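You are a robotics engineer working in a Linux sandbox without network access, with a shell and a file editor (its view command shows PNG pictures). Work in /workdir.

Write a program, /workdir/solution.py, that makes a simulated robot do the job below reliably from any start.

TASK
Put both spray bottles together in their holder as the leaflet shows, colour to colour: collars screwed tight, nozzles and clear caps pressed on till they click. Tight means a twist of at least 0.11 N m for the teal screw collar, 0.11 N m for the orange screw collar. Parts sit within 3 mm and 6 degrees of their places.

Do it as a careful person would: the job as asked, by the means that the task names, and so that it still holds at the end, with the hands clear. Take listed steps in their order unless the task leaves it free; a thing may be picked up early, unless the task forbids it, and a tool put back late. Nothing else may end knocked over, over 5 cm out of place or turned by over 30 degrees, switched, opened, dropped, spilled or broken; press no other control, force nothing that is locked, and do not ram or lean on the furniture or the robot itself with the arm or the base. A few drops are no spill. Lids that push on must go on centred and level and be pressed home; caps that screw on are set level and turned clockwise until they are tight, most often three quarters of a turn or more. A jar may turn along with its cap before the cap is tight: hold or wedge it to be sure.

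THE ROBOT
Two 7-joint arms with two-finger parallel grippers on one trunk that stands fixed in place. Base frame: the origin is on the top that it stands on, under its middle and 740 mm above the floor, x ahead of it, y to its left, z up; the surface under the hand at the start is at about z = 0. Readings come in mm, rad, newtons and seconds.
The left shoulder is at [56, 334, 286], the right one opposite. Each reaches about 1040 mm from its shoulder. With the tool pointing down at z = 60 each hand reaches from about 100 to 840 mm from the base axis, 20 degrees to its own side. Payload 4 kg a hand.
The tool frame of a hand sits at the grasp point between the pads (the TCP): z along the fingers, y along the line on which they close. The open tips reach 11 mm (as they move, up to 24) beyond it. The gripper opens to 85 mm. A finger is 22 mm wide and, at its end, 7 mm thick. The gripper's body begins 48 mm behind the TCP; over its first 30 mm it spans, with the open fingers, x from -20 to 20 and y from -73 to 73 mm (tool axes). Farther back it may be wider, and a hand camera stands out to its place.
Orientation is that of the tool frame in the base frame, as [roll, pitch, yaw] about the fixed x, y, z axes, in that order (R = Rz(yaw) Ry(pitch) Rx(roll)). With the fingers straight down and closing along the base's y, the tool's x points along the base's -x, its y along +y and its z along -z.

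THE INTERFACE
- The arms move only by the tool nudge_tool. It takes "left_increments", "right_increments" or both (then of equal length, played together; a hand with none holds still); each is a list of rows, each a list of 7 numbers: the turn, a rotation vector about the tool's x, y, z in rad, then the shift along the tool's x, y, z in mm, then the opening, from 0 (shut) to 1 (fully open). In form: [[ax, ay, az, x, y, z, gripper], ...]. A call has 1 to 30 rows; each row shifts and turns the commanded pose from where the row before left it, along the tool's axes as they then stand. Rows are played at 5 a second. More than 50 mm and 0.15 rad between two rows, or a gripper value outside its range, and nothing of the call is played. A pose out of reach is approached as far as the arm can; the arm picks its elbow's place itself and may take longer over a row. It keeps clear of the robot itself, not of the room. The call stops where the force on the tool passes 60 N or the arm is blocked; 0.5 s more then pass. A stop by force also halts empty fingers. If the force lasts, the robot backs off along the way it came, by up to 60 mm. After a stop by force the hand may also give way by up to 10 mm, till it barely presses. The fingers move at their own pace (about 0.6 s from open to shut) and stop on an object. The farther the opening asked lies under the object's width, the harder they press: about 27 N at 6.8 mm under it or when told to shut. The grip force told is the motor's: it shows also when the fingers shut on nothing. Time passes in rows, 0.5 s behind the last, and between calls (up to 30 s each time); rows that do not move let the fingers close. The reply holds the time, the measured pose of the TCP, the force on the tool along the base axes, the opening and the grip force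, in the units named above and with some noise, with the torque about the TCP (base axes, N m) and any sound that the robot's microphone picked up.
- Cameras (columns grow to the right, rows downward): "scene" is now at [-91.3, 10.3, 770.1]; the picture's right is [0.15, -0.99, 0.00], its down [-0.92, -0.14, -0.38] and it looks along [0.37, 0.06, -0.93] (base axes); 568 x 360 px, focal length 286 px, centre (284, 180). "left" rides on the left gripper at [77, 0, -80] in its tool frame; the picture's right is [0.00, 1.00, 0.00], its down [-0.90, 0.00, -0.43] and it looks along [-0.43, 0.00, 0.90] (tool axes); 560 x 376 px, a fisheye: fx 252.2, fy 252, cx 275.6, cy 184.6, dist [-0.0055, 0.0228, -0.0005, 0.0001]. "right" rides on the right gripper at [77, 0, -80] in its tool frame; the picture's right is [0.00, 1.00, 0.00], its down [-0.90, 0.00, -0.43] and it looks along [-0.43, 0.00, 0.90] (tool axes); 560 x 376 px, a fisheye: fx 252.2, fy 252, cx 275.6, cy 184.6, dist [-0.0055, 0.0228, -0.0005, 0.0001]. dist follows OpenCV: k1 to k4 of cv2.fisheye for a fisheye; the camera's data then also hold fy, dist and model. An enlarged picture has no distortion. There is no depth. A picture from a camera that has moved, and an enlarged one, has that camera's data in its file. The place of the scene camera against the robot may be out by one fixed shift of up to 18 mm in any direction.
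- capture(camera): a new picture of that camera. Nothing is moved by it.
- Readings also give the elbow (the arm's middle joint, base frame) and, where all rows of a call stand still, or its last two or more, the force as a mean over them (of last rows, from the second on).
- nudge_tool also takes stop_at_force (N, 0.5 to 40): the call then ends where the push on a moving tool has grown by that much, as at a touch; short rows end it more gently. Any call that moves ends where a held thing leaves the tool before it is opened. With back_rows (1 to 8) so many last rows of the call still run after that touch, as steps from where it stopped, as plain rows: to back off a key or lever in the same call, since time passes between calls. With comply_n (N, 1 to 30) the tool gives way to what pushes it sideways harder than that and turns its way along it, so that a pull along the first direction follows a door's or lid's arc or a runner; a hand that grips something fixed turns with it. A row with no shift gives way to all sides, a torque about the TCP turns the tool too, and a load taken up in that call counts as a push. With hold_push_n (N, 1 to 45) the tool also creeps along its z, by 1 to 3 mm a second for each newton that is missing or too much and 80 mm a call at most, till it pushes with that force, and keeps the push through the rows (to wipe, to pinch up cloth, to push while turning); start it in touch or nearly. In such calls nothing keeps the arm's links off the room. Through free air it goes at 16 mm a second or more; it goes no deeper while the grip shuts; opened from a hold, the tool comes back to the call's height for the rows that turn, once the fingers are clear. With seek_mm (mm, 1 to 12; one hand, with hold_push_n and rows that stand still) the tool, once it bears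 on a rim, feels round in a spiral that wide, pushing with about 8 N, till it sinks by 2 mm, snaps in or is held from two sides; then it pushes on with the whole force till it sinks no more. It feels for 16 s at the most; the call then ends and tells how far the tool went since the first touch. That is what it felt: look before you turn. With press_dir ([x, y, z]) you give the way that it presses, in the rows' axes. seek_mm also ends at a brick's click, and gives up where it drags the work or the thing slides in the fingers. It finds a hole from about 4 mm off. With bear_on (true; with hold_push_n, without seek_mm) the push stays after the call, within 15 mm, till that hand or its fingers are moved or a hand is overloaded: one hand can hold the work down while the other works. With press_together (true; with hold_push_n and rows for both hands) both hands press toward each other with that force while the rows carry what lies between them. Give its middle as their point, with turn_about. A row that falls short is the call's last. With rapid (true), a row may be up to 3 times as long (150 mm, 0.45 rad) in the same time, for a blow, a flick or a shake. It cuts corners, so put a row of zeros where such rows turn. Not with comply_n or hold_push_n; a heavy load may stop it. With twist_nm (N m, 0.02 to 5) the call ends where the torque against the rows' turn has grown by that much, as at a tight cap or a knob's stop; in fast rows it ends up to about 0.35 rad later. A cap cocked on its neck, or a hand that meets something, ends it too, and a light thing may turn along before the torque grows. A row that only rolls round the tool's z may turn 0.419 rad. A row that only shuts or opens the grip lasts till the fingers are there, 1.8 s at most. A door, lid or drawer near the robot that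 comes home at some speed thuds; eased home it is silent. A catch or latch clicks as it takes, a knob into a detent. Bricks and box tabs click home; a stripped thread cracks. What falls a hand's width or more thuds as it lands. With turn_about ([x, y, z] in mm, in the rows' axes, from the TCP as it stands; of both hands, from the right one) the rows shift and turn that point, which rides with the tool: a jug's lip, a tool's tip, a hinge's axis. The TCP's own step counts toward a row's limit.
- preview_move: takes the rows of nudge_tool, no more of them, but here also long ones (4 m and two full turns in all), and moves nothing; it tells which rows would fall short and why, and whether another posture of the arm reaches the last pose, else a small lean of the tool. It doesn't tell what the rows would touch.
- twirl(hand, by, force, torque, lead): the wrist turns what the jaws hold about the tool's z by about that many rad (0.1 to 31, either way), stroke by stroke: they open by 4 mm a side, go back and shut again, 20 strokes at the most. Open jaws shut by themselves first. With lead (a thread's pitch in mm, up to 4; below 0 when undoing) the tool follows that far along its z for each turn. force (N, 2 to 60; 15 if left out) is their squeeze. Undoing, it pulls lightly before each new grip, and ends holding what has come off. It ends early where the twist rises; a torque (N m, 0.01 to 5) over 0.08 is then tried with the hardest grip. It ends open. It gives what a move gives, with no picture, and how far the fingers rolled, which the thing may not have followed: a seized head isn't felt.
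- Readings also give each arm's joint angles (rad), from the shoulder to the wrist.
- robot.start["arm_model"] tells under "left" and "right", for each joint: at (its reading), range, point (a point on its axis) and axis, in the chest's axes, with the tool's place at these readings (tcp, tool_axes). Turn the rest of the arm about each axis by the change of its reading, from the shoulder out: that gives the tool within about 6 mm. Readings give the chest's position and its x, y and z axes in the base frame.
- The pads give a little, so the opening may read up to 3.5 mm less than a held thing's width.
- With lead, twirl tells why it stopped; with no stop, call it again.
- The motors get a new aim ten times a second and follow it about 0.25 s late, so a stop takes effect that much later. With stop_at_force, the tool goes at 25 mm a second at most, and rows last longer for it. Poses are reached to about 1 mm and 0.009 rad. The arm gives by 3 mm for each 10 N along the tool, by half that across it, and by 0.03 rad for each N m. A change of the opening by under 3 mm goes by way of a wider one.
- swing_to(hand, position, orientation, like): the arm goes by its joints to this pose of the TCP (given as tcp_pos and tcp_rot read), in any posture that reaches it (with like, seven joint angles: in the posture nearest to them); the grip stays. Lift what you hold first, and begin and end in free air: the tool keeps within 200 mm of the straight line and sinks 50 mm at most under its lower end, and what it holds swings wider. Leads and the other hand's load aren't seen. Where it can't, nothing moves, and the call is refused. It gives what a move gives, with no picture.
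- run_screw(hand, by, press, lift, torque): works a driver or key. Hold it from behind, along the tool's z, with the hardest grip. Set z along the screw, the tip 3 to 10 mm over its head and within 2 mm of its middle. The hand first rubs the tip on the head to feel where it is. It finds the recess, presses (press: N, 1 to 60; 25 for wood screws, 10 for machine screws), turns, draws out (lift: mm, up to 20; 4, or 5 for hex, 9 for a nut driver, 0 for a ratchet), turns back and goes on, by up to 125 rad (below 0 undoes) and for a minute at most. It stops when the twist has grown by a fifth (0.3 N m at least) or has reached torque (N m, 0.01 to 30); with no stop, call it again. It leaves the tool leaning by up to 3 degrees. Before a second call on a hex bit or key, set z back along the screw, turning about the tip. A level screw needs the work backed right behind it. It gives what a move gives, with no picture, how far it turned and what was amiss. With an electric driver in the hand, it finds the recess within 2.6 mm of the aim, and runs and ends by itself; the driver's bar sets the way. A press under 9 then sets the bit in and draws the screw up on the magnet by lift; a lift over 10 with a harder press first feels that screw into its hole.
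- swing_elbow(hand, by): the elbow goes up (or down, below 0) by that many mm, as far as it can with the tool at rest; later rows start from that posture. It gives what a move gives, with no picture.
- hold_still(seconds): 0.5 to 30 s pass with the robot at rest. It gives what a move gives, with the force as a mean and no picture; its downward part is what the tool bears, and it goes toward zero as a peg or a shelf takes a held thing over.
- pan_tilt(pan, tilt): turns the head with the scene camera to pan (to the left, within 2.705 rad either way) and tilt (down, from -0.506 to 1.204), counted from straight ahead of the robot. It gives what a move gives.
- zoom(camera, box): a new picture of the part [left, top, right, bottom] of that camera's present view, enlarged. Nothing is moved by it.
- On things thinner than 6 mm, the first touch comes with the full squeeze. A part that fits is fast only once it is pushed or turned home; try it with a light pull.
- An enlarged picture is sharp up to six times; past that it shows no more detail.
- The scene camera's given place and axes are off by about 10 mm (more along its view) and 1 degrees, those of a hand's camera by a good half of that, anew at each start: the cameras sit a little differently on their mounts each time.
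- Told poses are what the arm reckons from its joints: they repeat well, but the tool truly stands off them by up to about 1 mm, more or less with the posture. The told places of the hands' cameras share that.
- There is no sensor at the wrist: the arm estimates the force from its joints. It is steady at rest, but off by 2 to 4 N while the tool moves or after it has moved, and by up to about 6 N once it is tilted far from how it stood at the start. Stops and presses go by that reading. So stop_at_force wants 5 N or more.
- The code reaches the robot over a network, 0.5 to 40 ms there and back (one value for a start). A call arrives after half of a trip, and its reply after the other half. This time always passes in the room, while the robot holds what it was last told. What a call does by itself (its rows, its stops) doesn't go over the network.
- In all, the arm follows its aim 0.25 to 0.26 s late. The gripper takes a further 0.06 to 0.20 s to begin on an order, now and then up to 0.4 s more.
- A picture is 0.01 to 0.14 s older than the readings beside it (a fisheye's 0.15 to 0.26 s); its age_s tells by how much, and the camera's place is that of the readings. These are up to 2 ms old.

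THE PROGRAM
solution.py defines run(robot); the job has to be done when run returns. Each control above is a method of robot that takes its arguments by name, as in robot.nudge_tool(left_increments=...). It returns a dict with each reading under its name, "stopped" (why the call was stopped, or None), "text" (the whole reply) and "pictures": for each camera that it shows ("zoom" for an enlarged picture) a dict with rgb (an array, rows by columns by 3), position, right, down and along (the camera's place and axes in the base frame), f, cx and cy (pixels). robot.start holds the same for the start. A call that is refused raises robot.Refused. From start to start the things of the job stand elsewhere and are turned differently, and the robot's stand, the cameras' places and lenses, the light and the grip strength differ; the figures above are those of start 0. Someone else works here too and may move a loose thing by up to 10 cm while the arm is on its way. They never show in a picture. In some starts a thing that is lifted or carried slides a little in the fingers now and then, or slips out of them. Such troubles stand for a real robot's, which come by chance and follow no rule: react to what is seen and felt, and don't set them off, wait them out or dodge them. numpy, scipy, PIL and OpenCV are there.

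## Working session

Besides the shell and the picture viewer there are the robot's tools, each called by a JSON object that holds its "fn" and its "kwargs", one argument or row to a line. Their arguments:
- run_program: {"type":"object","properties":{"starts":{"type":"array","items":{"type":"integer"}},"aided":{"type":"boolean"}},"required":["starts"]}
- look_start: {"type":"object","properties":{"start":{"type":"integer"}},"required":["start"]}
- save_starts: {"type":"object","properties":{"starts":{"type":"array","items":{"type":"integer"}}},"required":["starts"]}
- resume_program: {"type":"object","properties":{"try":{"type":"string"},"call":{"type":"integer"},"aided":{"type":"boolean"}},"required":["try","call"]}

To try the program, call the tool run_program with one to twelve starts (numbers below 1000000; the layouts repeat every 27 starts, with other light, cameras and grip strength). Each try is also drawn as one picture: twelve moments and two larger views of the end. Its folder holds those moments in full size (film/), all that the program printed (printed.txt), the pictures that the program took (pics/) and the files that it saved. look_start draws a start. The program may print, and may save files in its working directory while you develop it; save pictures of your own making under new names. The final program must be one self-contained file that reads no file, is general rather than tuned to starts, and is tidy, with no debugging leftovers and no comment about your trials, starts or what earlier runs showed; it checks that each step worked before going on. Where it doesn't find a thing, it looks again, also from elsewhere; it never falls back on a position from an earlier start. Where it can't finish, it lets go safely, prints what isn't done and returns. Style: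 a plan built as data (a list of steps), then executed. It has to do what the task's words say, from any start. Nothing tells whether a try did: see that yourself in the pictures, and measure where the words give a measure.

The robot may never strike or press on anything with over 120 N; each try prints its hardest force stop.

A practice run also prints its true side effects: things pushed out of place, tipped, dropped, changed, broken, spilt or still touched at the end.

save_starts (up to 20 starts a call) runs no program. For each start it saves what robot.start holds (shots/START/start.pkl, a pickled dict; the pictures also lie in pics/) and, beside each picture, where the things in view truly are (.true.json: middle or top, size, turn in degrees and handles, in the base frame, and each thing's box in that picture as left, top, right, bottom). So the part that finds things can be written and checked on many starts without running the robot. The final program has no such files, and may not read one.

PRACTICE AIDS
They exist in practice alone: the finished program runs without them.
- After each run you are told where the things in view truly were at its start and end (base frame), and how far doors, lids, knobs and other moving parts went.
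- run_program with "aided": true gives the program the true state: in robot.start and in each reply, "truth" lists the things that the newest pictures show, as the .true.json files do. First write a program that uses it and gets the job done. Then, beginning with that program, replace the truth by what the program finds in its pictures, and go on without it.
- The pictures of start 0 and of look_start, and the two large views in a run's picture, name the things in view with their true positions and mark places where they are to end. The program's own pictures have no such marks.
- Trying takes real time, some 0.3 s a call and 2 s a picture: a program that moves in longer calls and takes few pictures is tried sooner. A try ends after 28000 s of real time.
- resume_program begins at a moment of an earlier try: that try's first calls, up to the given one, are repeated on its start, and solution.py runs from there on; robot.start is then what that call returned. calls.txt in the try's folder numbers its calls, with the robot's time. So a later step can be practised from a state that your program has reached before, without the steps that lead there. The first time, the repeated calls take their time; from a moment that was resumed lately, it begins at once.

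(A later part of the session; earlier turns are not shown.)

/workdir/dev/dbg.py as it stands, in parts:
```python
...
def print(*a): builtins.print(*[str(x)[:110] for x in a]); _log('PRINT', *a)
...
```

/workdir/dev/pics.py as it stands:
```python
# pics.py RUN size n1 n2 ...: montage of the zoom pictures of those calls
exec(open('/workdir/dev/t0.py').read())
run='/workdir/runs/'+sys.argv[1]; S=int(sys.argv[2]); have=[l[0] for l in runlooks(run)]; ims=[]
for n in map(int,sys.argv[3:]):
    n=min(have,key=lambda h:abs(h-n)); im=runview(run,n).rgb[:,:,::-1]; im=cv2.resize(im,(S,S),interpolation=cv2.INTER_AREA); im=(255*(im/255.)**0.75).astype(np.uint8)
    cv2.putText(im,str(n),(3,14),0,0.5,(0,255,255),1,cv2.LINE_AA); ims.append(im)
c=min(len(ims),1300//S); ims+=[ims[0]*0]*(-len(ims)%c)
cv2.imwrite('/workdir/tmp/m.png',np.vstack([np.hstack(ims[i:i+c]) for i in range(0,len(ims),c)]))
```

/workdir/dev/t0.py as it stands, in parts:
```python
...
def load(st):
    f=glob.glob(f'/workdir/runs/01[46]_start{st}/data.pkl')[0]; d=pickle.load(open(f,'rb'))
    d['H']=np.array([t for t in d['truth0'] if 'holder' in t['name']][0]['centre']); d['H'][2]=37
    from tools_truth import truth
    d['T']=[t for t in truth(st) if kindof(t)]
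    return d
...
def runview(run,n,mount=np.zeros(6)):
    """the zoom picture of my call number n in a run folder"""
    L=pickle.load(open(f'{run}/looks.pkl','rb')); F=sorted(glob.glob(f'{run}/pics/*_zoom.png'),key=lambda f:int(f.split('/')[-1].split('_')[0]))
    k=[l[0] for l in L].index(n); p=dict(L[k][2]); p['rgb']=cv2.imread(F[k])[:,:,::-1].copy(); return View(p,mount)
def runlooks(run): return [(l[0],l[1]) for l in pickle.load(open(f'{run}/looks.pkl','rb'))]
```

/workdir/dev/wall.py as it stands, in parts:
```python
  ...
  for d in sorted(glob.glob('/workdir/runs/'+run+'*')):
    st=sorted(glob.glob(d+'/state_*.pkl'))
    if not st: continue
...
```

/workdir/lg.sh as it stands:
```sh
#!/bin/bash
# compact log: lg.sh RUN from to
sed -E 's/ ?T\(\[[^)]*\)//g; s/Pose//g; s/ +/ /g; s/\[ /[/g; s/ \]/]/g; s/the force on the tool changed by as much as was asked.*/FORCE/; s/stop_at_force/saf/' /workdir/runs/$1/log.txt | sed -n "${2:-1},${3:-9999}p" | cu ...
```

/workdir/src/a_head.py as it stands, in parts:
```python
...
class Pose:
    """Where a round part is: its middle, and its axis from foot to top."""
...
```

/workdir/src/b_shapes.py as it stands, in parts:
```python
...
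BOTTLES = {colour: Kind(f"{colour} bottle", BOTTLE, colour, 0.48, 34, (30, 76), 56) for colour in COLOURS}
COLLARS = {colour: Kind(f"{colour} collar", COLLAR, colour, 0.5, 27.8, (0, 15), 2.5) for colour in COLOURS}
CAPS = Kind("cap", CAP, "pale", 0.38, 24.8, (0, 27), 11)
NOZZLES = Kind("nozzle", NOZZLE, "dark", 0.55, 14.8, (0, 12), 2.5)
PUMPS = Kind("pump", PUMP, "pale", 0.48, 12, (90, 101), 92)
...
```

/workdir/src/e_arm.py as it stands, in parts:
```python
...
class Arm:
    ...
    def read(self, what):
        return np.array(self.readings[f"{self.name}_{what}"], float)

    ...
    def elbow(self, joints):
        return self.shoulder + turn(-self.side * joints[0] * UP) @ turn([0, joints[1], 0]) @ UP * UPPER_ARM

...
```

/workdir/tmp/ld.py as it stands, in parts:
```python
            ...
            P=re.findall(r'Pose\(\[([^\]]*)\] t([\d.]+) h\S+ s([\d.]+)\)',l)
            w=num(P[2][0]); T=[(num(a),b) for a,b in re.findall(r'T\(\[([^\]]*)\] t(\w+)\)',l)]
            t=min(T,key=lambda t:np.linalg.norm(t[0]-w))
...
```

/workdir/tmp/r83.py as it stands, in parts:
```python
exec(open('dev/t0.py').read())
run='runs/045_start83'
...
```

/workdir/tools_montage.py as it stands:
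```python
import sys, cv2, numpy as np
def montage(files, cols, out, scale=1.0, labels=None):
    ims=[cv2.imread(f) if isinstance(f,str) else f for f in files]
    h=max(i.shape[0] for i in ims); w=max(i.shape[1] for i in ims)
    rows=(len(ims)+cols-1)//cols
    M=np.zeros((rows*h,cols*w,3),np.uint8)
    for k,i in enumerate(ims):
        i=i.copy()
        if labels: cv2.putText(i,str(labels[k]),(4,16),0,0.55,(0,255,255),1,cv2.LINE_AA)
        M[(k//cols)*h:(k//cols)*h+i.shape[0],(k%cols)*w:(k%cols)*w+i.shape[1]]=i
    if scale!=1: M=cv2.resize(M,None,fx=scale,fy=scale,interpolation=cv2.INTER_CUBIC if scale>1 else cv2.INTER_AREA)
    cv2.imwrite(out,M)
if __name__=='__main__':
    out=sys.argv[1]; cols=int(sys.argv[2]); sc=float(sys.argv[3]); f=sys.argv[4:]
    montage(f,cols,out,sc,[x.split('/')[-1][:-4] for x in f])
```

```bash
cd /workdir && ./lg.sh 045_start77 24 42 200; echo ...; ./lg.sh 045_start77 124 140 200; echo ...; ./lg.sh 045_start77 200 262 200
```

```text
 140.9 #86 === STEP stand the orange bottle in the orange ring real 356
 148.7 #88 NEWPOS orange sock [579. 512. 4.] None None
 148.7 #88 NEWPOS orange sock [579. 600. 4.] None None
 157.9 #94 inspect orange bottle ([396.76 254.83 57.76] t0.7 h-150 s0.63) m0.42 -> orange bottle ([396.47 255.87 58.] t0.0 h-2 s0.78) m1.00
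 157.9 #94 choose_grasp Grasp(left [396.47 255.87 88.] x[0.97 -0.26 -0.] z[-0. 0. -1.] o51 c7)
 163.2 #98 lastlook ([396.51 256.01 58.] t0.0 h-2 s0.76) shift [0.04 0.14 -0.]
 167.6 #101 left [396.1 256.1 87.4] F [-0.6, 1.3, 1.5] w 51.2 g 0.1 {'saf': 8} 
 168.7 #102 left [396.4 256. 88.5] F [-1.0, 0.7, 1.1] w 33.6 g 20.5 
 177.6 #109 look_at_stack left orange Top37.0 ([290.75 1.43 37.55] t0.0 h127 s0.92)
 177.6 #110 look_at_load ([0.16 0. 30.5] t179.9 h180 s0.76) -> ([0.11 -0.41 30.92] t179.8 h-101 s0.61) world ([289.84 0.18 228.48] t0.4 h91 s0.61)
 182.4 #113 left [290.7 1. 94.8] F [0.4, 1.7, 0.5] w 33.6 g 21.6 {'saf': 7} 
 182.4 #113 lower_in None
 183.9 #114 left [290.6 1.1 94.8] F [0.2, 1.8, 0.4] w 45.6 g 0.0 
 191.7 #122 look_at_stack left orange Top64.0 ([290.74 -0.62 67.58] t0.6 h108 s0.46)
 191.7 #122 PRINT stand the orange bottle in the orange ring: the orange bottle does not sit right on the orange stack
 201.8 #128 look_at_stack left orange Top64.0 ([290.55 1.72 64.26] t0.7 h-18 s0.76)
 201.8 #128 === STEP put a pump into the teal bottle real 502
 214.0 #135 inspect pump ([365.18 296.57 68.] t0.0 h0 s0.00) m1.00 -> pump ([365.41 295.83 67.89] t0.2 h-71 s0.65) m1.00
 214.0 #135 choose_grasp Grasp(left [365.47 295.64 128.89] x[1. 0. -0.] z[-0. 0. -1.] o29 c6)
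...
 540.9 #363 look_at_stack left teal Top112.5 ([291.94 91.48 111.66] t1.1 h-9 s0.68)
 540.9 #363 === STEP set the orange collar on the orange bottle real 1389
 553.2 #370 inspect orange collar ([195.42 60.13 16.67] t19.6 h-180 s0.70) m0.56 -> orange collar ([195.73 59.83 15.23] t19.5 h-179 s0.74) m1.00
 553.2 #370 choose_grasp Grasp(left [194.27 60.74 31.74] x[-0.91 -0.26 -0.32] z[0.33 0.01 -0.94] o45 c20)
 562.3 #374 lastlook ([196.89 59.66 15.24] t19.5 h-178 s0.73) shift [1.16 -0.16 0.]
 566.2 #377 left [195.4 60.8 31.8] F [-0.5, 1.1, -1.1] w 44.8 g 0.0 {'saf': 8} 
 567.8 #378 left [195.4 60.8 31.8] F [-0.2, 0.6, -1.1] w 27.2 g 23.2 
 575.8 #385 look_at_stack left orange Top124.0 ([291.19 1.01 123.8] t0.2 h-114 s0.77)
 575.8 #386 look_at_load ([4.32 0. 16.1] t180.0 h180 s0.73) -> ([4.36 0.09 18.44] t179.8 h-87 s0.54) world ([294.39 -0.31 188.35] t0.2 h53 s0.54)
 583.7 #389 left [287.2 1.3 140.8] F [-1.0, 0.7, 4.1] w 27.2 g 23.4 {'hold_push_n': 5} 
 583.7 #389 press_on False
 584.6 #390 left [287.1 1.7 139.3] F [-0.6, -0.3, 1.1] w 39.6 g 0.1 
 592.4 #398 look_at_stack left orange Top120.0 ([294.85 1.85 124.35] t22.3 h11 s0.65)
 592.4 #398 PRINT set the orange collar on the orange bottle: the orange collar does not sit right on the orange stack
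 602.5 #404 look_at_stack left orange Top120.0 ([294.83 1.93 124.36] t22.2 h12 s0.65)
 613.9 #411 inspect orange collar ([294.83 1.93 124.36] t22.2 h12 s0.65) m3.00 -> orange collar ([294.23 1.51 122.48] t20.9 h13 s0.71) m1.00
 613.9 #411 choose_grasp Grasp(left [299.55 2.7 140.67] x[0.9 0.24 -0.36] z[-0.35 -0.08 -0.93] o45 c19)
...
 864.7 #578 === STEP press a nozzle onto the orange bottle real 2113
 876.9 #585 inspect nozzle ([347.58 -17.69 15.76] t1.1 h118 s0.78) m0.64 -> nozzle ([347.84 -17.62 15.5] t0.0 h46 s0.86) m1.00
 876.9 #585 choose_grasp Grasp(left [351.7 -16.59 35.5] x[-0.97 -0.26 0.] z[-0. -0. -1.] o22 c47)
 889.0 #589 lastlook ([347.86 -18.06 15.5] t0.0 h2 s0.80) shift [0.02 -0.44 -0.]
 892.3 #592 left [351.8 -17.3 35.2] F [1.3, 1.2, 1.9] w 21.6 g 0.1 {'saf': 8} 
 893.2 #593 left [351.5 -16.8 35.6] F [0.6, 1.6, 0.7] w 14.8 g 19.4 
 903.0 #600 look_at_stack left orange Top124.0 ([292.84 2.49 123.57] t0.1 h-101 s0.78)
 903.0 #601 look_at_load ([3.8 0. 20.11] t179.9 h0 s0.80) -> ([3.94 -0.48 23.2] t179.7 h-57 s0.74) world ([294.01 -0.21 183.6] t0.3 h75 s0.74)
 907.8 #604 left [290.4 1.1 159.4] F [-1.7, -0.1, 12.1] w 14.8 g 19.6 {'hold_push_n': 13} 
 907.8 #604 press_on False
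 909.6 #605 NEWPOS black spray nozzle [412. -34. 16.] 90 -120.0
 909.6 #605 left [290.7 0.9 160.2] F [-1.3, -0.4, 0.8] w 26.8 g 0.1 ['heard: thud']
 910.8 #606 NEWPOS black spray nozzle [409. -40. 16.] 90 -120.0
 917.2 #613 look_at_stack left orange Top134.5 ([298.15 1.99 137.45] t1.1 h18 s0.35)
 925.6 #619 look_at_stack left orange Top134.5 ([288.59 -2.36 133.38] t1.1 h168 s0.36)
 925.6 #619 PRINT press a nozzle onto the orange bottle: the nozzle does not sit right on the orange stack
 934.0 #625 look_at_stack left orange Top134.5 ([298.13 2.07 137.43] t1.0 h37 s0.33)
 942.4 #631 look_at_stack left orange Top134.5 ([288.55 -2.33 133.7] t1.2 h179 s0.36)
 956.3 #638 inspect nozzle ([533.35 260.77 7.44] t89.9 h-15 s0.70) m0.38 -> None
 981.6 #653 inspect nozzle ([399.2 207.44 16.5] t90.1 h136 s0.57) m0.37 -> None
1006.6 #668 inspect nozzle ([473.45 179.47 16.23] t89.9 h144 s0.57) m0.37 -> None
1025.3 #679 inspect nozzle ([512.71 170.17 16.15] t89.9 h147 s0.58) m0.36 -> None
1049.8 #694 inspect nozzle ([376.51 320.44 16.6] t90.1 h146 s0.58) m0.35 -> None
1079.5 #709 inspect nozzle ([415.59 484.89 7.44] t90.2 h9 s0.70) m0.39 -> None
1109.3 #724 inspect nozzle ([360.07 526.02 7.48] t90.1 h15 s0.68) m0.38 -> None
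1137.8 #739 inspect nozzle ([257.74 535.58 7.42] t90.1 h14 s0.69) m0.38 -> None
1146.4 #742 inspect nozzle ([55.76 258.58 7.55] t89.5 h42 s0.45) m0.28 -> None
1156.1 #751 survey [nozzle ([150.28 122.75 7.39] t89.5 h41 s0.41) m0.24 nozzle ([194.64 93.35 7.46] t89.9 h44 s0.44) m0.28 cap ([504.51 455.5 12.42] t90.2 h13 s0.46) m0.23 cap ([542.03 427.93 12.59] t
1186.4 #758 inspect nozzle ([408.33 -39.63 17.96] t18.8 h-141 s0.70) m0.59 -> nozzle ([409.43 -39.71 16.4] t90.0 h151 s0.68) m1.00
1186.4 #758 choose_grasp Grasp(right [403.34 -36.26 37.58] x[0.79 -0.45 0.42] z[0.37 -0.21 -0.91] o32 c109)
1202.4 #763 lastlook ([410.16 -40.45 16.4] t90.0 h150 s0.80) shift [0.73 -0.74 -0.]
1205.7 #766 right [403.9 -37.2 37.4] F [-2.3, -0.2, 1.5] w 31.6 g 0.1 {'saf': 8} 
1206.6 #767 right [403.8 -37.2 37.2] F [-2.9, -0.8, 1.5] w 14.4 g 20.6 
1209.2 #770 look_at_load ([-2.34 0. 21.86] t115.0 h-180 s0.80) -> ([-2.42 0.09 21.48] t115.0 h-180 s0.87) world ([409.88 -40.17 187.62] t90.1 h150 s0.87)
1209.2 #770 choose_grasp Grasp(right [420.45 56.63 35.5] x[0.71 0.71 0.] z[0. -0. -1.] o32 c11)
1209.2 #770 choose_resting_place [[421.15 39.07 36.19] [-0.03 0.74 -0.67] nozzle ([420.45 56.63 15.5] t0.0 h0 s0.00) m2.00]
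1218.4 #774 NEWPOS black spray nozzle [418. 51. 16.] 180 170.0
1218.4 #774 PRINT press a nozzle onto the orange bottle: the nozzle has left the fingers
1219.2 #775 right [421.5 39. 53.] F [-2.6, -0.4, -2.4] w 5.2 g 0.1 ['stopped in row 2 (right hand): the held thing left the tool; the commanded pose is now the measured one']
1219.2 #775 PRINT press a nozzle onto the orange bottle: the right arm fell short (stopped in row 2 (right hand): the held thing left the tool; the commanded pose is now the measured one)
1233.2 #784 look_at_stack right orange Top134.5 ([289.85 6.31 133.81] t1.2 h155 s0.34)
1241.5 #790 look_at_stack right orange Top134.5 ([297.03 -3.24 134.1] t0.8 h-55 s0.36)
1245.9 #799 survey [nozzle ([150.28 122.75 7.39] t89.5 h41 s0.41) m0.24 nozzle ([194.64 93.35 7.46] t89.9 h44 s0.44) m0.28 cap ([504.51 455.5 12.42] t90.2 h13 s0.46) m0.23 cap ([542.03 427.93 12.59] t
1276.5 #806 inspect nozzle ([419.11 51.38 15.27] t3.5 h151 s0.73) m0.62 -> nozzle ([418.78 52.62 15.5] t180.0 h-72 s0.80) m1.00
1276.5 #806 choose_grasp Grasp(left [421.92 49.48 36.81] x[0.66 -0.66 -0.34] z[-0.24 0.24 -0.94] o32 c261)
1311.8 #810 lastlook ([418.59 53.2 15.5] t180.0 h-73 s0.84) shift [-0.19 0.58 0.]
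1315.0 #813 left [421.7 50. 37.1] F [-0.5, 0.6, -0.1] w 32.0 g 0.0 {'saf': 8} 
1316.1 #814 left [421.7 50. 36.9] F [-1.0, 0.5, -0.4] w 14.8 g 17.8 
1318.8 #817 look_at_load ([3.17 0. 21.63] t20.1 h0 s0.84) -> ([3.08 -1. 20.03] t20.1 h1 s0.87) world ([419.59 53.44 188.14] t179.7 h-134 s0.87)
1318.8 #817 choose_grasp Grasp(left [423.68 -26.51 36.81] x[0.66 -0.66 -0.34] z[-0.24 0.24 -0.94] o32 c261)
1318.8 #817 choose_resting_place [[422.66 -26.85 36.81] [-0.24 0.24 -0.94] nozzle ([420.53 -23.37 15.5] t180.0 h-180 s0.00) m2.00]
1351.9 #819 NEWPOS black spray nozzle [420. -24. 29.] 179 170.0
1354.8 #821 NEWPOS black spray nozzle [420. -24. 16.] 179 170.0
1354.8 #821 left [422.6 -26.8 36.1] F [-1.4, 2.0, 0.0] w 14.8 g 17.9 {'saf': 6} 
1355.7 #822 left [422.6 -26.9 36.6] F [-0.5, 1.9, 0.2] w 26.8 g 0.1 
1369.0 #831 inspect nozzle ([420.53 -23.37 15.5] t180.0 h-180 s0.00) m2.00 -> nozzle ([420.69 -23.11 15.5] t180.0 h19 s0.79) m1.00
1369.0 #831 choose_grasp Grasp(left [423.84 -26.25 36.81] x[0.66 -0.66 -0.34] z[-0.24 0.24 -0.94] o32 c261)
1404.0 #835 lastlook ([420.65 -23.15 15.5] t180.0 h-42 s0.85) shift [-0.05 -0.04 0.]
1407.2 #838 left [423.8 -26.2 37.] F [-0.7, 0.7, -0.7] w 31.6 g 0.1 {'saf': 8} 
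1408.2 #839 left [423.8 -26.2 36.9] F [-1.1, 0.6, -0.4] w 14.8 g 20.1 
1410.8 #842 look_at_load ([3.28 0. 21.6] t20.2 h0 s0.85) -> ([3.27 -0.53 18.7] t20.2 h0 s0.58) world ([421.7 -23.31 189.62] t180.0 h8 s0.58)
1410.8 #842 choose_grasp Grasp(left [423.68 -26.51 36.81] x[0.66 -0.66 -0.34] z[-0.24 0.24 -0.94] o32 c261)
1410.8 #842 choose_resting_place [[422.54 -26.06 36.81] [-0.24 0.24 -0.94] nozzle ([420.53 -23.37 15.5] t180.0 h-180 s0.00) m2.00]
```

```bash
cd /workdir && grep -E " #(585|589|600|601|370|385|386) " runs/045_start77/log.txt | cut -c1-520; awk '$1>=586 && $1<=605' runs/045_start77/elbow.txt | cut -c1-200;  ./lg.sh 045_start77 262 330 160 | grep -v "^ *[0-9.]* #[0-9]* \(left\|right\) "; python3 dev/pics.py 045_start77 420 589 597 600 601 374 386
```

```text
 553.2 #370 inspect orange collar Pose([195.42  60.13  16.67] t19.6 h-180 s0.70) m0.56 -> orange collar Pose([195.73  59.83  15.23] t19.5 h-179 s0.74) m1.00 T([291.0, 90.0, 112.0] t0) T([195.0, 59.0, 15.0] t20)
 553.2 #370 choose_grasp  Grasp(left [194.27  60.74  31.74] x[-0.91 -0.26 -0.32] z[ 0.33  0.01 -0.94] o45 c20)
 575.8 #385 look_at_stack  left orange Top124.0 Pose([291.19   1.01 123.8 ] t0.2 h-114 s0.77) T([291.0, 90.0, 64.0] t0) T([290.0, 0.0, 64.0] t0) T([290.0, 0.0, 80.0] t0) T([291.0, 90.0, 80.0] t0) T([291.0, 90.0, 112.0] t0) T([296.0, -1.0, 192.0] t1) T([347.0, -19.0, 16.0] t0) T([257.0, 300.0, 16.0] t0) T([382.0, -246.0, 24.0] t0) T([306.0, 252.0, 24.0] t0)
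 575.8 #386 look_at_load Pose([ 4.32  0.   16.1 ] t180.0 h180 s0.73) -> Pose([ 4.36  0.09 18.44] t179.8 h-87 s0.54) world Pose([294.39  -0.31 188.35] t0.2 h53 s0.54)T([291.0, 90.0, 112.0] t0) T([296.0, -1.0, 192.0] t1)
 876.9 #585 inspect nozzle Pose([347.58 -17.69  15.76] t1.1 h118 s0.78) m0.64 -> nozzle Pose([347.84 -17.62  15.5 ] t0.0 h46 s0.86) m1.00 T([347.0, -19.0, 16.0] t0) T([292.0, 90.0, 135.0] t1)
 876.9 #585 choose_grasp  Grasp(left [351.7  -16.59  35.5 ] x[-0.97 -0.26  0.  ] z[-0. -0. -1.] o22 c47)
 889.0 #589 lastlook Pose([347.86 -18.06  15.5 ] t0.0 h2 s0.80) shift [ 0.02 -0.44 -0.  ]
 903.0 #600 look_at_stack  left orange Top124.0 Pose([292.84   2.49 123.57] t0.1 h-101 s0.78) T([291.0, 90.0, 64.0] t0) T([291.0, 1.0, 64.0] t0) T([292.0, 1.0, 80.0] t0) T([292.0, 90.0, 80.0] t0) T([291.0, 90.0, 112.0] t0) T([291.0, 1.0, 112.0] t0) T([295.0, -1.0, 187.0] t0) T([292.0, 90.0, 135.0] t1) T([382.0, -246.0, 24.0] t0) T([306.0, 252.0, 24.0] t0)
 903.0 #601 look_at_load Pose([ 3.8   0.   20.11] t179.9 h0 s0.80) -> Pose([ 3.94 -0.48 23.2 ] t179.7 h-57 s0.74) world Pose([294.01  -0.21 183.6 ] t0.3 h75 s0.74)T([295.0, -1.0, 187.0] t0) T([292.0, 90.0, 135.0] t1)
586 swing left [352.2 -16.3 203.8] [-3.14 -0.   -2.88] E [181.2 197.9 666.9] J [ 0.86  0.44 -0.01  1.64  0.    1.06  2.01]
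587 nudge left [351.2 -16.1  57.6] [ 3.14 -0.   -2.88] E [233.9 134.9 616.2] J [ 0.86  0.67 -0.01  1.81  0.    0.66  2.  ]
588 nudge left [351.3 -16.2  58.1] [ 3.14 -0.   -2.88] E [233.9 134.9 616.2] J [ 0.86  0.67 -0.01  1.81  0.01  0.66  2.  ]
590 nudge left [351.2 -17.4  57.8] [ 3.14 -0.   -2.88] E [232.9 134.9 616. ] J [ 0.87  0.67 -0.01  1.81  0.01  0.67  2.  ]
591 nudge left [351.2 -17.3  57.6] [ 3.14 -0.   -2.88] E [234.1 135.1 616.2] J [ 0.87  0.67 -0.01  1.81  0.01  0.66  2.  ]
592 nudge left [351.8 -17.3  35.2] [ 3.14 -0.   -2.88] E [244.1 124.1 602.7] J [ 0.86  0.72 -0.01  1.82  0.01  0.61  2.  ]
593 nudge left [351.5 -16.8  35.6] [ 3.14 -0.   -2.88] E [243.8 124.  603.8] J [ 0.86  0.72 -0.01  1.82  0.01  0.61  2.  ]
594 nudge left [351.9 -16.7 206.6] [-3.14 -0.   -2.88] E [182.  199.9 667. ] J [ 0.85  0.44 -0.03  1.64  0.01  1.07  2.  ]
595 swing left [290.4  -0.7 206.9] [-3.14  0.   -1.84] E [138.9 217.8 683.8] J [ 1.    0.33  0.05  1.8  -0.02  1.01  0.9 ]
596 nudge left [290.5  -0.6 206.9] [ 3.14  0.   -1.84] E [138.9 217.8 683.8] J [ 1.    0.33  0.05  1.8  -0.02  1.01  0.9 ]
598 nudge left [290.   -0.3 206.8] [-3.14 -0.   -0.09] E [111.  199.1 682.2] J [ 1.24  0.34  0.37  1.81 -0.14  1.02 -0.72]
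599 nudge left [290.   -0.3 206.8] [-3.14 -0.   -0.09] E [111.  199.1 682.2] J [ 1.24  0.34  0.37  1.81 -0.14  1.02 -0.72]
602 nudge left [289.1   2.4 168.9] [-3.14  0.   -0.09] E [121.  180.1 674.1] J [ 1.22  0.39  0.35  1.88 -0.16  0.9  -0.7 ]
603 nudge left [288.9   2.7 169.4] [-3.14  0.   -0.09] E [120.8 180.9 675. ] J [ 1.22  0.39  0.35  1.88 -0.16  0.9  -0.7 ]
604 nudge left [290.4   1.1 159.4] [ 3.14 -0.   -0.09] E [123.9 175.2 672. ] J [ 1.22  0.4   0.34  1.9  -0.17  0.87 -0.69]
605 nudge left [290.7   0.9 160.2] [ 3.14 -0.   -0.09] E [124.2 175.9 672. ] J [ 1.21  0.4   0.34  1.89 -0.17  0.87 -0.69]
1410.8 #842 choose_resting_place [[422.54 -26.06 36.81] [-0.24 0.24 -0.94] nozzle ([420.53 -23.37 15.5] t180.0 h-180 s0.00) m2.00]
1460.6 #856 inspect nozzle ([420.53 -23.37 15.5] t180.0 h-180 s0.00) m2.00 -> nozzle ([420.2 -22.44 15.5] t180.0 h-44 s0.80) m1.00
1460.6 #856 choose_grasp Grasp(left [423.34 -25.59 36.81] x[0.66 -0.66 -0.34] z[-0.24 0.24 -0.94] o32 c261)
1495.6 #860 lastlook ([420.36 -22.52 15.5] t180.0 h-59 s0.86) shift [0.16 -0.08 0.]
1502.6 #867 look_at_load ([2.88 0. 21.71] t19.9 h-0 s0.86) -> ([2.88 -0.31 19.03] t19.9 h0 s0.51) world ([421.34 -22.53 189.32] t180.0 h-123 s0.51)
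1502.6 #867 choose_grasp Grasp(left [423.68 -26.51 36.81] x[0.66 -0.66 -0.34] z[-0.24 0.24 -0.94] o32 c261)
1502.6 #867 choose_resting_place [[423.04 -26.25 36.81] [-0.24 0.24 -0.94] nozzle ([420.53 -23.37 15.5] t180.0 h-180 s0.00) m2.00]
1553.1 #881 inspect nozzle ([420.53 -23.37 15.5] t180.0 h-180 s0.00) m2.00 -> nozzle ([420.33 -22.32 15.5] t180.0 h-103 s0.83) m1.00
1553.1 #881 choose_grasp Grasp(left [423.47 -25.47 36.81] x[0.66 -0.66 -0.34] z[-0.24 0.24 -0.94] o32 c261)
1588.1 #885 lastlook ([420.17 -22.01 15.5] t180.0 h-93 s0.83) shift [-0.16 0.32 0.]
1595.2 #892 look_at_load ([2.61 0. 21.71] t20.0 h-0 s0.83) -> ([2.64 -0.51 20.12] t20.0 h0 s0.59) world ([420.93 -22.16 188.19] t179.8 h-133 s0.59)
1595.2 #892 choose_grasp Grasp(left [420.63 -34.31 36.81] x[0.01 -0.94 -0.34] z[-0. 0.34 -0.94] o32 c89)
1595.2 #892 choose_resting_place [[419.85 -5.54 33.51] [0.01 -0.81 -0.59] nozzle ([420.53 -23.37 16.4] t90.0 h-90 s0.00) m2.00]
1602.8 #893 REFUSED swing_to left [419.85 -5.54 243.01] [0.23 0.42 0. 2.05 1.84 -0.95 -0.84] it found no way there; nothing moved
1608.2 #895 REFUSED swing_to left [668.44 6.66 267.3] [0.37 0.51 0. 1.76 1.38 -0.27 -0.62] it found no way there; nothing moved
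1608.2 #895 REFUSED swing_to left [419.85 -5.54 283.01] [0.23 0.34 0. 2. 1.92 -0.99 -0.99] it found no way there; nothing moved
1618.0 #901 NEWPOS black spray nozzle [420. -24. 37.] 107 153.0
1620.9 #903 NEWPOS black spray nozzle [420. -25. 24.] 107 153.0
1641.2 #914 inspect nozzle ([420.53 -23.37 16.4] t90.0 h-90 s0.00) m2.00 -> nozzle ([418.52 -21.15 16.4] t90.0 h-91 s0.76) m1.00
1641.2 #914 choose_grasp Grasp(left [418.32 -32.09 36.81] x[-0.02 -0.94 -0.34] z[0.01 0.34 -0.94] o32 c89)
1655.1 #918 lastlook ([419.14 -21.3 16.4] t90.0 h-91 s0.84) shift [0.62 -0.15 -0.]
1662.3 #925 look_at_load ([-3.35 0. 22.22] t110.2 h-0 s0.84) -> ([-3.39 -0.35 19.25] t110.2 h-0 s0.43) world ([419.53 -22.16 190.46] t89.8 h-91 s0.43)
1662.3 #925 choose_grasp Grasp(left [420.53 -23.37 35.5] x[0.71 -0.71 0.] z[-0. -0. -1.] o32 c10)
1662.3 #925 choose_resting_place [[420.03 -8.39 32.03] [0.01 -0.87 -0.5] nozzle ([420.53 -23.37 15.5] t0.0 h0 s0.00) m2.00]
1663.5 #926 REFUSED swing_to left [420.03 -8.39 241.53] [0.19 0.48 0. 2.09 1.72 -1.03 -0.67] it found no way there; nothing moved
1683.1 #937 PRINT press a nozzle onto the orange bottle: the nozzle could not be turned upright
1695.2 #944 look_at_stack left orange Top134.5 ([298.1 1.67 137.61] t0.9 h21 s0.36)
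1703.7 #950 look_at_stack left orange Top134.5 ([288.89 -2.39 133.55] t1.5 h144 s0.37)
1715.6 #957 inspect nozzle ([420.53 -23.37 15.5] t0.0 h0 s0.00) m2.00 -> nozzle ([420.37 -21.59 15.5] t0.0 h71 s0.80) m1.00
1715.6 #957 choose_grasp Grasp(left [420.37 -21.59 35.5] x[0.71 -0.71 0.] z[-0. -0. -1.] o32 c10)
1721.3 #961 lastlook ([420.88 -21.84 15.5] t0.0 h76 s0.87) shift [0.52 -0.25 -0.]
1735.0 #972 look_at_stack left orange Top124.0 ([292.78 2.1 123.6] t0.1 h-101 s0.77)
1735.0 #973 look_at_load ([0.25 0. 19.8] t179.7 h-180 s0.87) -> ([0.16 -0.64 19.29] t179.6 h-145 s0.83) world ([290.06 0.1 187.21] t0.5 h144 s0.83)
1739.8 #976 press_on True
1749.1 #985 look_at_stack left orange Top134.5 ([293.07 1.26 134.66] t1.0 h123 s0.86)
1749.1 #985 === STEP press a cap onto the teal bottle real 3874
1766.2 #993 inspect cap ([387.61 -243.14 21.35] t91.2 h-118 s0.51) m0.31 -> cap ([382.33 -246.24 24.] t0.0 h-129 s0.60) m1.00
1766.2 #993 choose_grasp Grasp(right [382.33 -246.24 44.] x[0.71 -0.71 -0.] z[0. 0. -1.] o42 c9)
1773.9 #995 NEWPOS clear dust cap [425. -250. 24.] 1 -5.0
1774.8 #996 NEWPOS clear dust cap [464. -252. 24.] 0 -9.0
1774.8 #997 lastlook ([382.67 -245.76 24.] t0.0 h-129 s0.09) shift [0.34 0.48 0.]
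1774.8 #997 PRINT press a cap onto the teal bottle: the cap is no longer where it was
1786.7 #1004 look_at_stack right teal Top132.5 ([290.3 89.64 139.63] t1.1 h40 s0.22)
1795.2 #1010 look_at_stack right teal Top132.5 ([295.04 83.01 131.87] t1.0 h9 s0.25)
1813.2 #1021 inspect cap ([382.33 -246.24 24.] t0.0 h-129 s0.60) m1.00 -> cap ([464.17 -252.77 24.] t0.0 h-37 s0.58) m1.00
1813.2 #1021 choose_grasp Grasp(right [464.17 -252.77 44.] x[0.71 0.71 -0.] z[-0. 0. -1.] o42 c20)
1820.5 #1025 lastlook ([464.34 -252.35 24.] t0.0 h-50 s0.60) shift [0.17 0.41 0.]
1836.6 #1036 look_at_stack right teal Top121.2 ([291.55 89.79 120.67] t0.6 h-63 s0.65)
1836.6 #1037 look_at_load ([0.6 0. 19.7] t179.9 h-180 s0.60) -> ([0.47 -0.16 18.6] t179.9 h-154 s0.61) world ([289.69 89.82 196.1] t0.2 h-103 s0.61)
```

View /workdir/tmp/m.png

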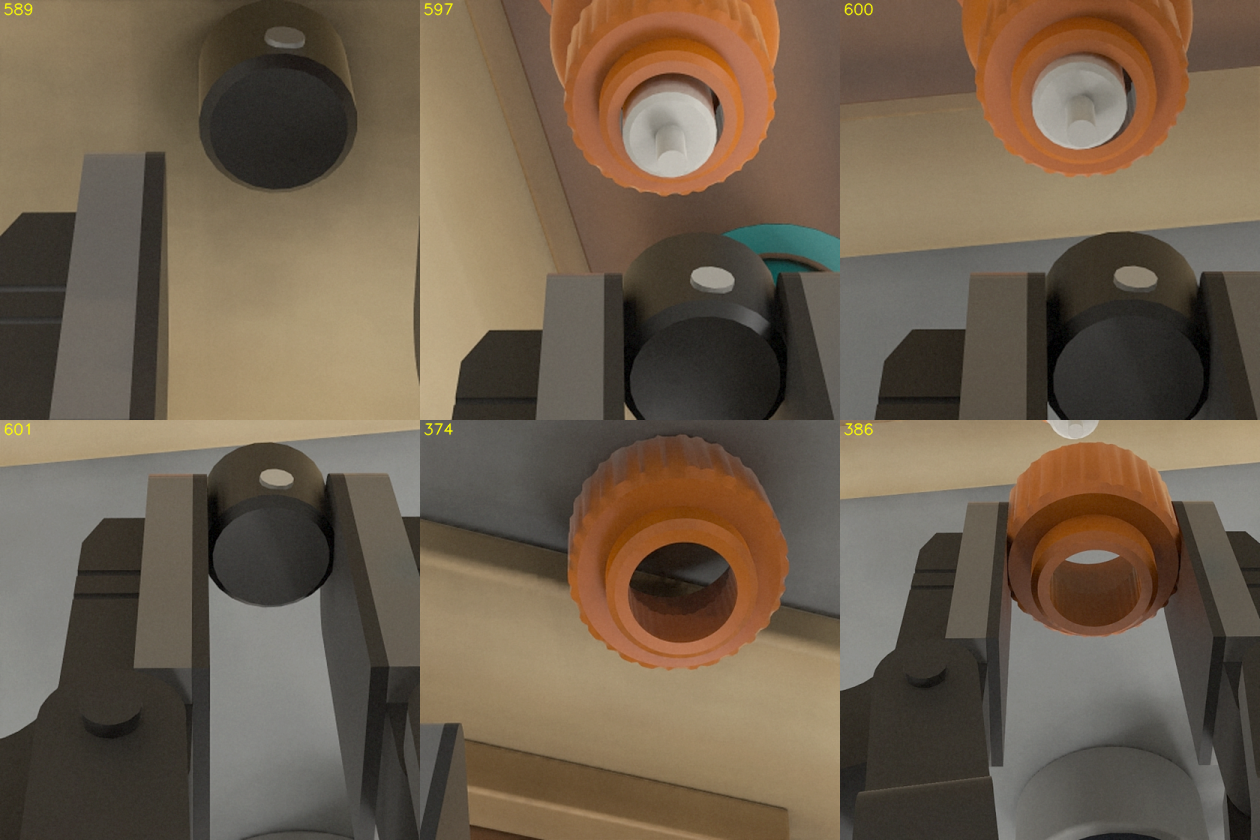

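```bash
cd /workdir && cat > tmp/pr.py <<'E'
import re,glob,sys,numpy as np
num=lambda s: np.array(s.replace(',',' ').split(),float)
for d in sorted(glob.glob('runs/04[15]_*')+glob.glob('runs/03[25]_*')):
    try: L=open(d+'/log.txt').read().split('\n')
    except: continue
    step='';pr=[];held=None
    for i,l in enumerate(L):
        if '=== STEP' in l: step=l.split('STEP')[1][:25]; pr=[]
        if ' look_at_load ' in l:
            P=re.findall(r'Pose\(\[([^\]]*)\] t([\d.]+) h\S+ s([\d.]+)\)',l); held=(num(P[0][0]),num(P[1][0]),P[1][2]); pr=[]
        if 'hold_push_n' in l: pr.append(re.search(r'\[([^\]]*)\]',l).group(1).split()[2])
        if ' press_on ' in l:
            ok='True' in l
            nxt=[x for x in L[i:i+8] if 'look_at_stack' in x or 'PRINT' in x or 'push_on' in x or 'STEP' in x]
            bad=any('PRINT' in x for x in nxt[:3])
            if len(pr)>1 or (not ok and 'collar' not in step) or abs(held[0][0])>1.5 or bad:
                print(d[5:],l.split()[1],step,held,'presses',pr,ok,'BAD' if bad else '', 'push_on' if any('push_on' in x for x in nxt) else '')
E
python3 tmp/pr.py
```

```text
035_start34 #657  press a cap onto the ora (array([ 0.19,  0.  , 20.1 ]), array([ 0.07, -0.65, 18.99]), '0.73') presses ['151.9'] True BAD 
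035_start35 #550  press a nozzle onto the  (array([-8.29,  0.  , 19.89]), array([-8.46,  0.23, 19.9 ]), '0.80') presses ['154.2'] True  
035_start35 #629  press a cap onto the ora (array([-0.14,  0.  , 19.7 ]), array([-0.02, -0.29, 18.79]), '0.58') presses ['151.6'] True BAD 
035_start36 #610  press a nozzle onto the  (array([-3.73,  0.  , 19.71]), array([-3.8 ,  0.75, 18.3 ]), '0.73') presses ['152.9'] True  
035_start36 #742  press a cap onto the ora (array([ 0.22,  0.  , 20.1 ]), array([ 0.11,  0.87, 18.19]), '0.70') presses ['151.8'] True BAD 
035_start39 #612  press a cap onto the ora (array([ 0.41,  0.  , 19.9 ]), array([ 0.46,  0.04, 19.02]), '0.56') presses ['151.8'] True BAD 
035_start42 #452  set the orange collar on (array([ 0.19,  0.  , 15.5 ]), array([ 0.09,  0.29, 14.09]), '0.62') presses ['138.4', '134.7'] False  
035_start42 #700  press a cap onto the ora (array([-0.08,  0.  , 20.3 ]), array([-0.03, -0.84, 19.46]), '0.72') presses ['152.5'] True BAD 
035_start43 #276  set the teal collar on t (array([ 0.04,  0.  , 15.1 ]), array([-0.02,  0.34, 15.3 ]), '0.48') presses ['147.4', '139.3', '140.3', '139.6', '140.3', '136.9'] False  
035_start43 #444  set the orange collar on (array([ 0.26,  0.  , 15.3 ]), array([ 0.26,  0.03, 12.79]), '0.42') presses ['141.3', '140.3', '140.6', '135.8', '135.1'] False  
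035_start43 #688  press a cap onto the ora (array([ 0.1,  0. , 20.2]), array([ 0.1,  0. , 20.2]), '0.63') presses ['150.7'] False  push_on
035_start55 #634  press a cap onto the ora (array([ 0.45,  0.  , 20.  ]), array([ 0.46, -0.98, 19.16]), '0.70') presses ['151.6'] True BAD 
035_start56 #644  press a cap onto the ora (array([-4.4 ,  0.  , 20.59]), array([-4.27, -0.88, 20.93]), '0.59') presses ['152.1'] True BAD 
035_start58 #269  set the teal collar on t (array([-0.36,  0.  , 15.7 ]), array([-0.39, -0.24, 15.63]), '0.39') presses ['140.2', '134.6'] False  
035_start58 #611  press a cap onto the ora (array([-0.32,  0.  , 20.6 ]), array([-0.31,  0.15, 20.33]), '0.56') presses ['153.2'] True BAD 
035_start64 #256  set the teal collar on t (array([ 0.6,  0. , 15.6]), array([ 0.48, -0.56, 15.84]), '0.57') presses ['142.7', '136.'] False  
035_start64 #362  set the orange collar on (array([ 0.51,  0.  , 14.9 ]), array([ 0.53, -0.3 , 14.8 ]), '0.62') presses ['145.4', '135.9'] False  
035_start71 #281  set the teal collar on t (array([ 0.23,  0.  , 15.  ]), array([ 0.17,  0.47, 14.88]), '0.54') presses ['143.2', '134.6'] False  
035_start71 #532  press a nozzle onto the  (array([ 7.86,  0.  , 20.5 ]), array([ 7.72,  0.69, 20.71]), '0.85') presses ['154.4'] True  
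035_start71 #662  press a cap onto the ora (array([ 0.09,  0.  , 20.  ]), array([ 0.26,  0.85, 19.67]), '0.65') presses ['151.8'] True BAD 
041_start45 #472  press a nozzle onto the  (array([-1.00e-02,  0.00e+00,  2.02e+01]), array([-0.06, -0.34, 19.52]), '0.83') presses ['152.8'] True BAD 
041_start45 #680  press a cap onto the tea (array([ 0.2,  0. , 20.1]), array([ 0.44, -0.45, 19.8 ]), '0.68') presses ['151.9'] True BAD 
041_start46 #674  press a cap onto the ora (array([ 0.09,  0.  , 20.1 ]), array([-0.03, -0.77, 18.49]), '0.70') presses ['151.6'] True BAD 
041_start48 #600  press a cap onto the ora (array([ 0.29,  0.  , 19.9 ]), array([ 0.36, -0.32, 19.68]), '0.64') presses ['152.2'] True BAD 
041_start49 #642  press a cap onto the ora (array([-0.36,  0.  , 19.7 ]), array([-0.11, -0.19, 19.58]), '0.59') presses ['151.6'] True BAD 
041_start51 #545  press a nozzle onto the  (array([ 7.84,  0.  , 20.22]), array([ 7.75, -0.35, 19.65]), '0.78') presses ['154.1'] True  
041_start51 #713  press a cap onto the ora (array([-8.55,  0.  , 19.97]), array([-8.57, -0.26, 19.74]), '0.56') presses ['152.4'] True BAD 
041_start52 #283  set the teal collar on t (array([ 0.04,  0.  , 15.4 ]), array([-0.05,  0.31, 14.53]), '0.42') presses ['140.4', '134.8'] False  
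041_start52 #418  set the orange collar on (array([-0.15,  0.  , 14.9 ]), array([-0.21,  0.18, 14.81]), '0.44') presses ['138.2', '134.8'] False  
041_start52 #693  press a cap onto the ora (array([ 0.45,  0.  , 20.4 ]), array([ 0.14,  0.49, 19.6 ]), '0.64') presses ['152.7'] True BAD 
041_start53 #629  press a cap onto the ora (array([ 0.27,  0.  , 20.2 ]), array([ 0.49,  0.15, 19.24]), '0.57') presses ['151.4'] True BAD 
041_start55 #372  set the orange collar on (array([ 0.02,  0.  , 15.6 ]), array([-0.04, -0.4 , 15.5 ]), '0.43') presses ['140.4', '134.8'] False  
041_start55 #618  press a cap onto the ora (array([ 0.62,  0.  , 20.19]), array([ 0.67, -0.9 , 18.64]), '0.70') presses ['151.6'] True BAD 
041_start59 #255  set the teal collar on t (array([-7.64,  0.  , 15.9 ]), array([-7.63,  0.39, 15.76]), '0.59') presses ['135.3'] False  
041_start59 #389  set the orange collar on (array([-4.14,  0.  , 15.3 ]), array([-4.12, -0.06, 15.16]), '0.61') presses ['134.2'] False  
041_start59 #628  press a cap onto the ora (array([ 0.17,  0.  , 19.7 ]), array([ 0.27, -0.77, 19.43]), '0.67') presses ['151.9'] True BAD 
041_start60 #661  press a cap onto the ora (array([-0.17,  0.  , 20.3 ]), array([-0.35,  0.5 , 19.38]), '0.68') presses ['151.9'] True BAD 
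041_start68 #306  set the teal collar on t (array([-8.19,  0.  , 15.32]), array([-8.25, -0.29, 15.55]), '0.58') presses ['135.1'] False  
041_start68 #687  press a cap onto the ora (array([-0.15,  0.  , 19.8 ]), array([-0.1 , -0.28, 19.03]), '0.72') presses ['151.8'] True BAD 
045_start77 #389  set the orange collar on (array([ 4.32,  0.  , 16.1 ]), array([ 4.36,  0.09, 18.44]), '0.54') presses ['140.8'] False BAD 
045_start77 #437  set the orange collar on (array([ 1.9 ,  0.  , 18.99]), array([ 1.85, -0.55, 20.56]), '0.63') presses ['142.7', '142.4'] False  
045_start77 #604  press a nozzle onto the  (array([ 3.8 ,  0.  , 20.11]), array([ 3.94, -0.48, 23.2 ]), '0.74') presses ['159.4'] False BAD 
045_start77 #1076  press a cap onto the ora (array([ 0.08,  0.  , 20.  ]), array([ 0.25, -0.65, 19.07]), '0.69') presses ['151.4'] True BAD 
045_start81 #664  press a cap onto the ora (array([-0.44,  0.  , 19.9 ]), array([-0.29,  0.12, 19.24]), '0.59') presses ['151.8'] True BAD 
045_start84 #686  press a cap onto the ora (array([-0.45,  0.  , 19.5 ]), array([-0.57,  0.87, 18.45]), '0.72') presses ['151.8'] True BAD 
045_start85 #634  press a cap onto the ora (array([-0.11,  0.  , 19.7 ]), array([ 0.1 , -0.14, 19.23]), '0.55') presses ['151.3'] True BAD 
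045_start88 #424  set the orange collar on (array([ 0.04,  0.  , 15.3 ]), array([-0.03,  0.48, 14.62]), '0.56') presses ['141.', '140.9', '141.1', '140.9', '140.9', '141.1', '135.4'] False  
045_start88 #689  press a cap onto the ora (array([ 0.32,  0.  , 19.69]), array([ 0.31, -0.82, 19.21]), '0.72') presses ['151.7'] True BAD 
045_start89 #414  set the orange collar on (array([ 0.3,  0. , 15.7]), array([ 0.18,  0.05, 14.51]), '0.57') presses ['138.7', '135.'] False  
045_start89 #556  press a nozzle onto the  (array([-7.85,  0.  , 19.8 ]), array([-8.02, -0.07, 20.42]), '0.77') presses ['153.8'] True  
045_start89 #626  press a cap onto the ora (array([ 0.44,  0.  , 20.3 ]), array([ 0.63, -0.1 , 19.98]), '0.57') presses ['152.5'] True BAD 
045_start90 #717  press a cap onto the ora (array([ 0.55,  0.  , 20.2 ]), array([ 0.38,  0.42, 19.07]), '0.72') presses ['151.'] True BAD 
045_start91 #775  press a cap onto the ora (array([ 0.24,  0.  , 20.2 ]), array([ 0.18,  0.56, 19.88]), '0.62') presses ['152.5'] True BAD 
045_start92 #416  set the orange collar on (array([ 0.59,  0.  , 15.2 ]), array([ 0.54,  0.1 , 13.39]), '0.58') presses ['134.1'] False BAD 
045_start92 #694  press a cap onto the ora (array([-0.18,  0.  , 20.2 ]), array([-0.2 ,  0.15, 18.83]), '0.69') presses ['152.'] True BAD 
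045_start94 #589  press a nozzle onto the  (array([-0.02,  0.  , 20.  ]), array([-0.02,  0.  , 20.  ]), '0.79') presses ['146.7'] False BAD 
045_start94 #671  press a nozzle onto the  (array([ 4.24,  0.  , 23.  ]), array([ 4.16, -0.64, 24.26]), '0.77') presses ['157.1'] True  
045_start94 #743  press a cap onto the ora (array([-0.,  0., 20.]), array([ 0.1 , -0.28, 19.31]), '0.53') presses ['151.7'] True BAD 
045_start98 #372  set the teal collar on t (array([-0.12,  0.  , 15.1 ]), array([-0.1 ,  0.33, 15.52]), '0.41') presses ['140.3', '134.5'] False  
045_start98 #620  press a nozzle onto the  (array([ 8.05,  0.  , 20.09]), array([ 8.04,  0.93, 20.25]), '0.65') presses ['154.2'] True  
045_start98 #733  press a cap onto the tea (array([ 0.15,  0.  , 20.1 ]), array([ 0.15,  0.  , 20.1 ]), '0.63') presses ['157.4', '157.3', '157.2', '151.8'] True  
045_start98 #768  press a cap onto the ora (array([-1.e-02,  0.e+00,  2.e+01]), array([ 0.02,  0.68, 19.87]), '0.45') presses ['151.6'] True BAD 
```

```bash
cd /workdir && cat > tmp/lf.py <<'E'
exec(open('dev/t0.py').read())
import re
num=lambda s: np.array(s.replace(',',' ').split(),float)
K={'bottle':BOTTLES['teal'],'pump':PUMPS,'collar':COLLARS['teal'],'nozzle':NOZZLES,'cap':CAPS}
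out=[]
for d in sorted(glob.glob('runs/045_*')):
    L=open(d+'/log.txt').read().split('\n')
    st=sorted(glob.glob(d+'/state_*.pkl'))
    if not st: continue
    mounts=pickle.load(open(st[-1],'rb'))[2]; cams=dict(runlooks(d))
    El={int(l.split()[0]):l for l in open(d+'/elbow.txt')}
    for l in L:
        if '=== STEP' in l: step=l.split('STEP')[1]
        if ' look_at_load ' in l:
            n=int(l.split()[1][1:]); w=[w for w in ('nozzle','cap','collar','pump','bottle') if ' '+w+' ' in step][0]
            P=re.findall(r'Pose\(\[([^\]]*)\] t([\d.]+) h(\S+) s([\d.]+)\)',l)
            e=El[max(k for k in El if k<n)]; pos,rot=[num(x) for x in re.findall(r'\[([^\]]*)\]',e)[:2]]
            mount=mounts[cams[n]=='right']; v=runview(d,n,mount)
            # tool axes from the told camera
            eye,ax=v.told
            t,h=np.radians([float(P[0][1]),float(P[0][2])]); held=Pose(num(P[0][0]),np.array([np.sin(t)*np.cos(h),np.sin(t)*np.sin(h),np.cos(t)]))
            out.append(dict(run=d,n=n,kind=w,held=held,old=num(P[1][0]),oldscore=float(P[1][3]),pos=pos,rot=rot,mount=mount,T=[num(a) for a in re.findall(r'T\(\[([^\]]*)\]',l)]))
pickle.dump([{**o,'held':(o['held'].middle,o['held'].axis)} for o in out],open('tmp/loads.pkl','wb'))
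print(len(out))
v=runview(out[0]['run'],out[0]['n']); print(v.told,out[0]['pos'],out[0]['rot'])
L=pickle.load(open(out[0]['run']+'/looks.pkl','rb')); print(L[8])
E
python3 tmp/lf.py; cat start0/pics/000_left.json
```

```text
151
(array([263. , 160.8, 340.4]), array([[ 0.93,  0.33,  0.15],
       [ 0.36, -0.84, -0.4 ],
       [-0.  ,  0.43, -0.9 ]])) [290.5  89.4 259.5] [-3.14 -0.    1.94]
(20, 'left', {'position': array([203.3,  30.9, 320. ]), 'right': array([ 0.,  1., -0.]), 'down': array([ 0.9 , -0.  ,  0.43]), 'along': array([ 0.43, -0.  , -0.9 ]), 'f': 636.5, 'cx': 278.6, 'cy': 422.1, 'age_s': 0.2})
{"position": [372.8, 306.4, 418.3], "right": [-0.0038, 1.0, 0.001], "down": [0.9016, 0.003, 0.4327], "along": [0.4327, 0.0026, -0.9016], "f": 252.2, "cx": 275.6, "cy": 184.6, "fy": 252.0, "dist": [-0.0055, 0.0228, -0.0005, 0.0001], "model": "fisheye", "age_s": 0.221}
```

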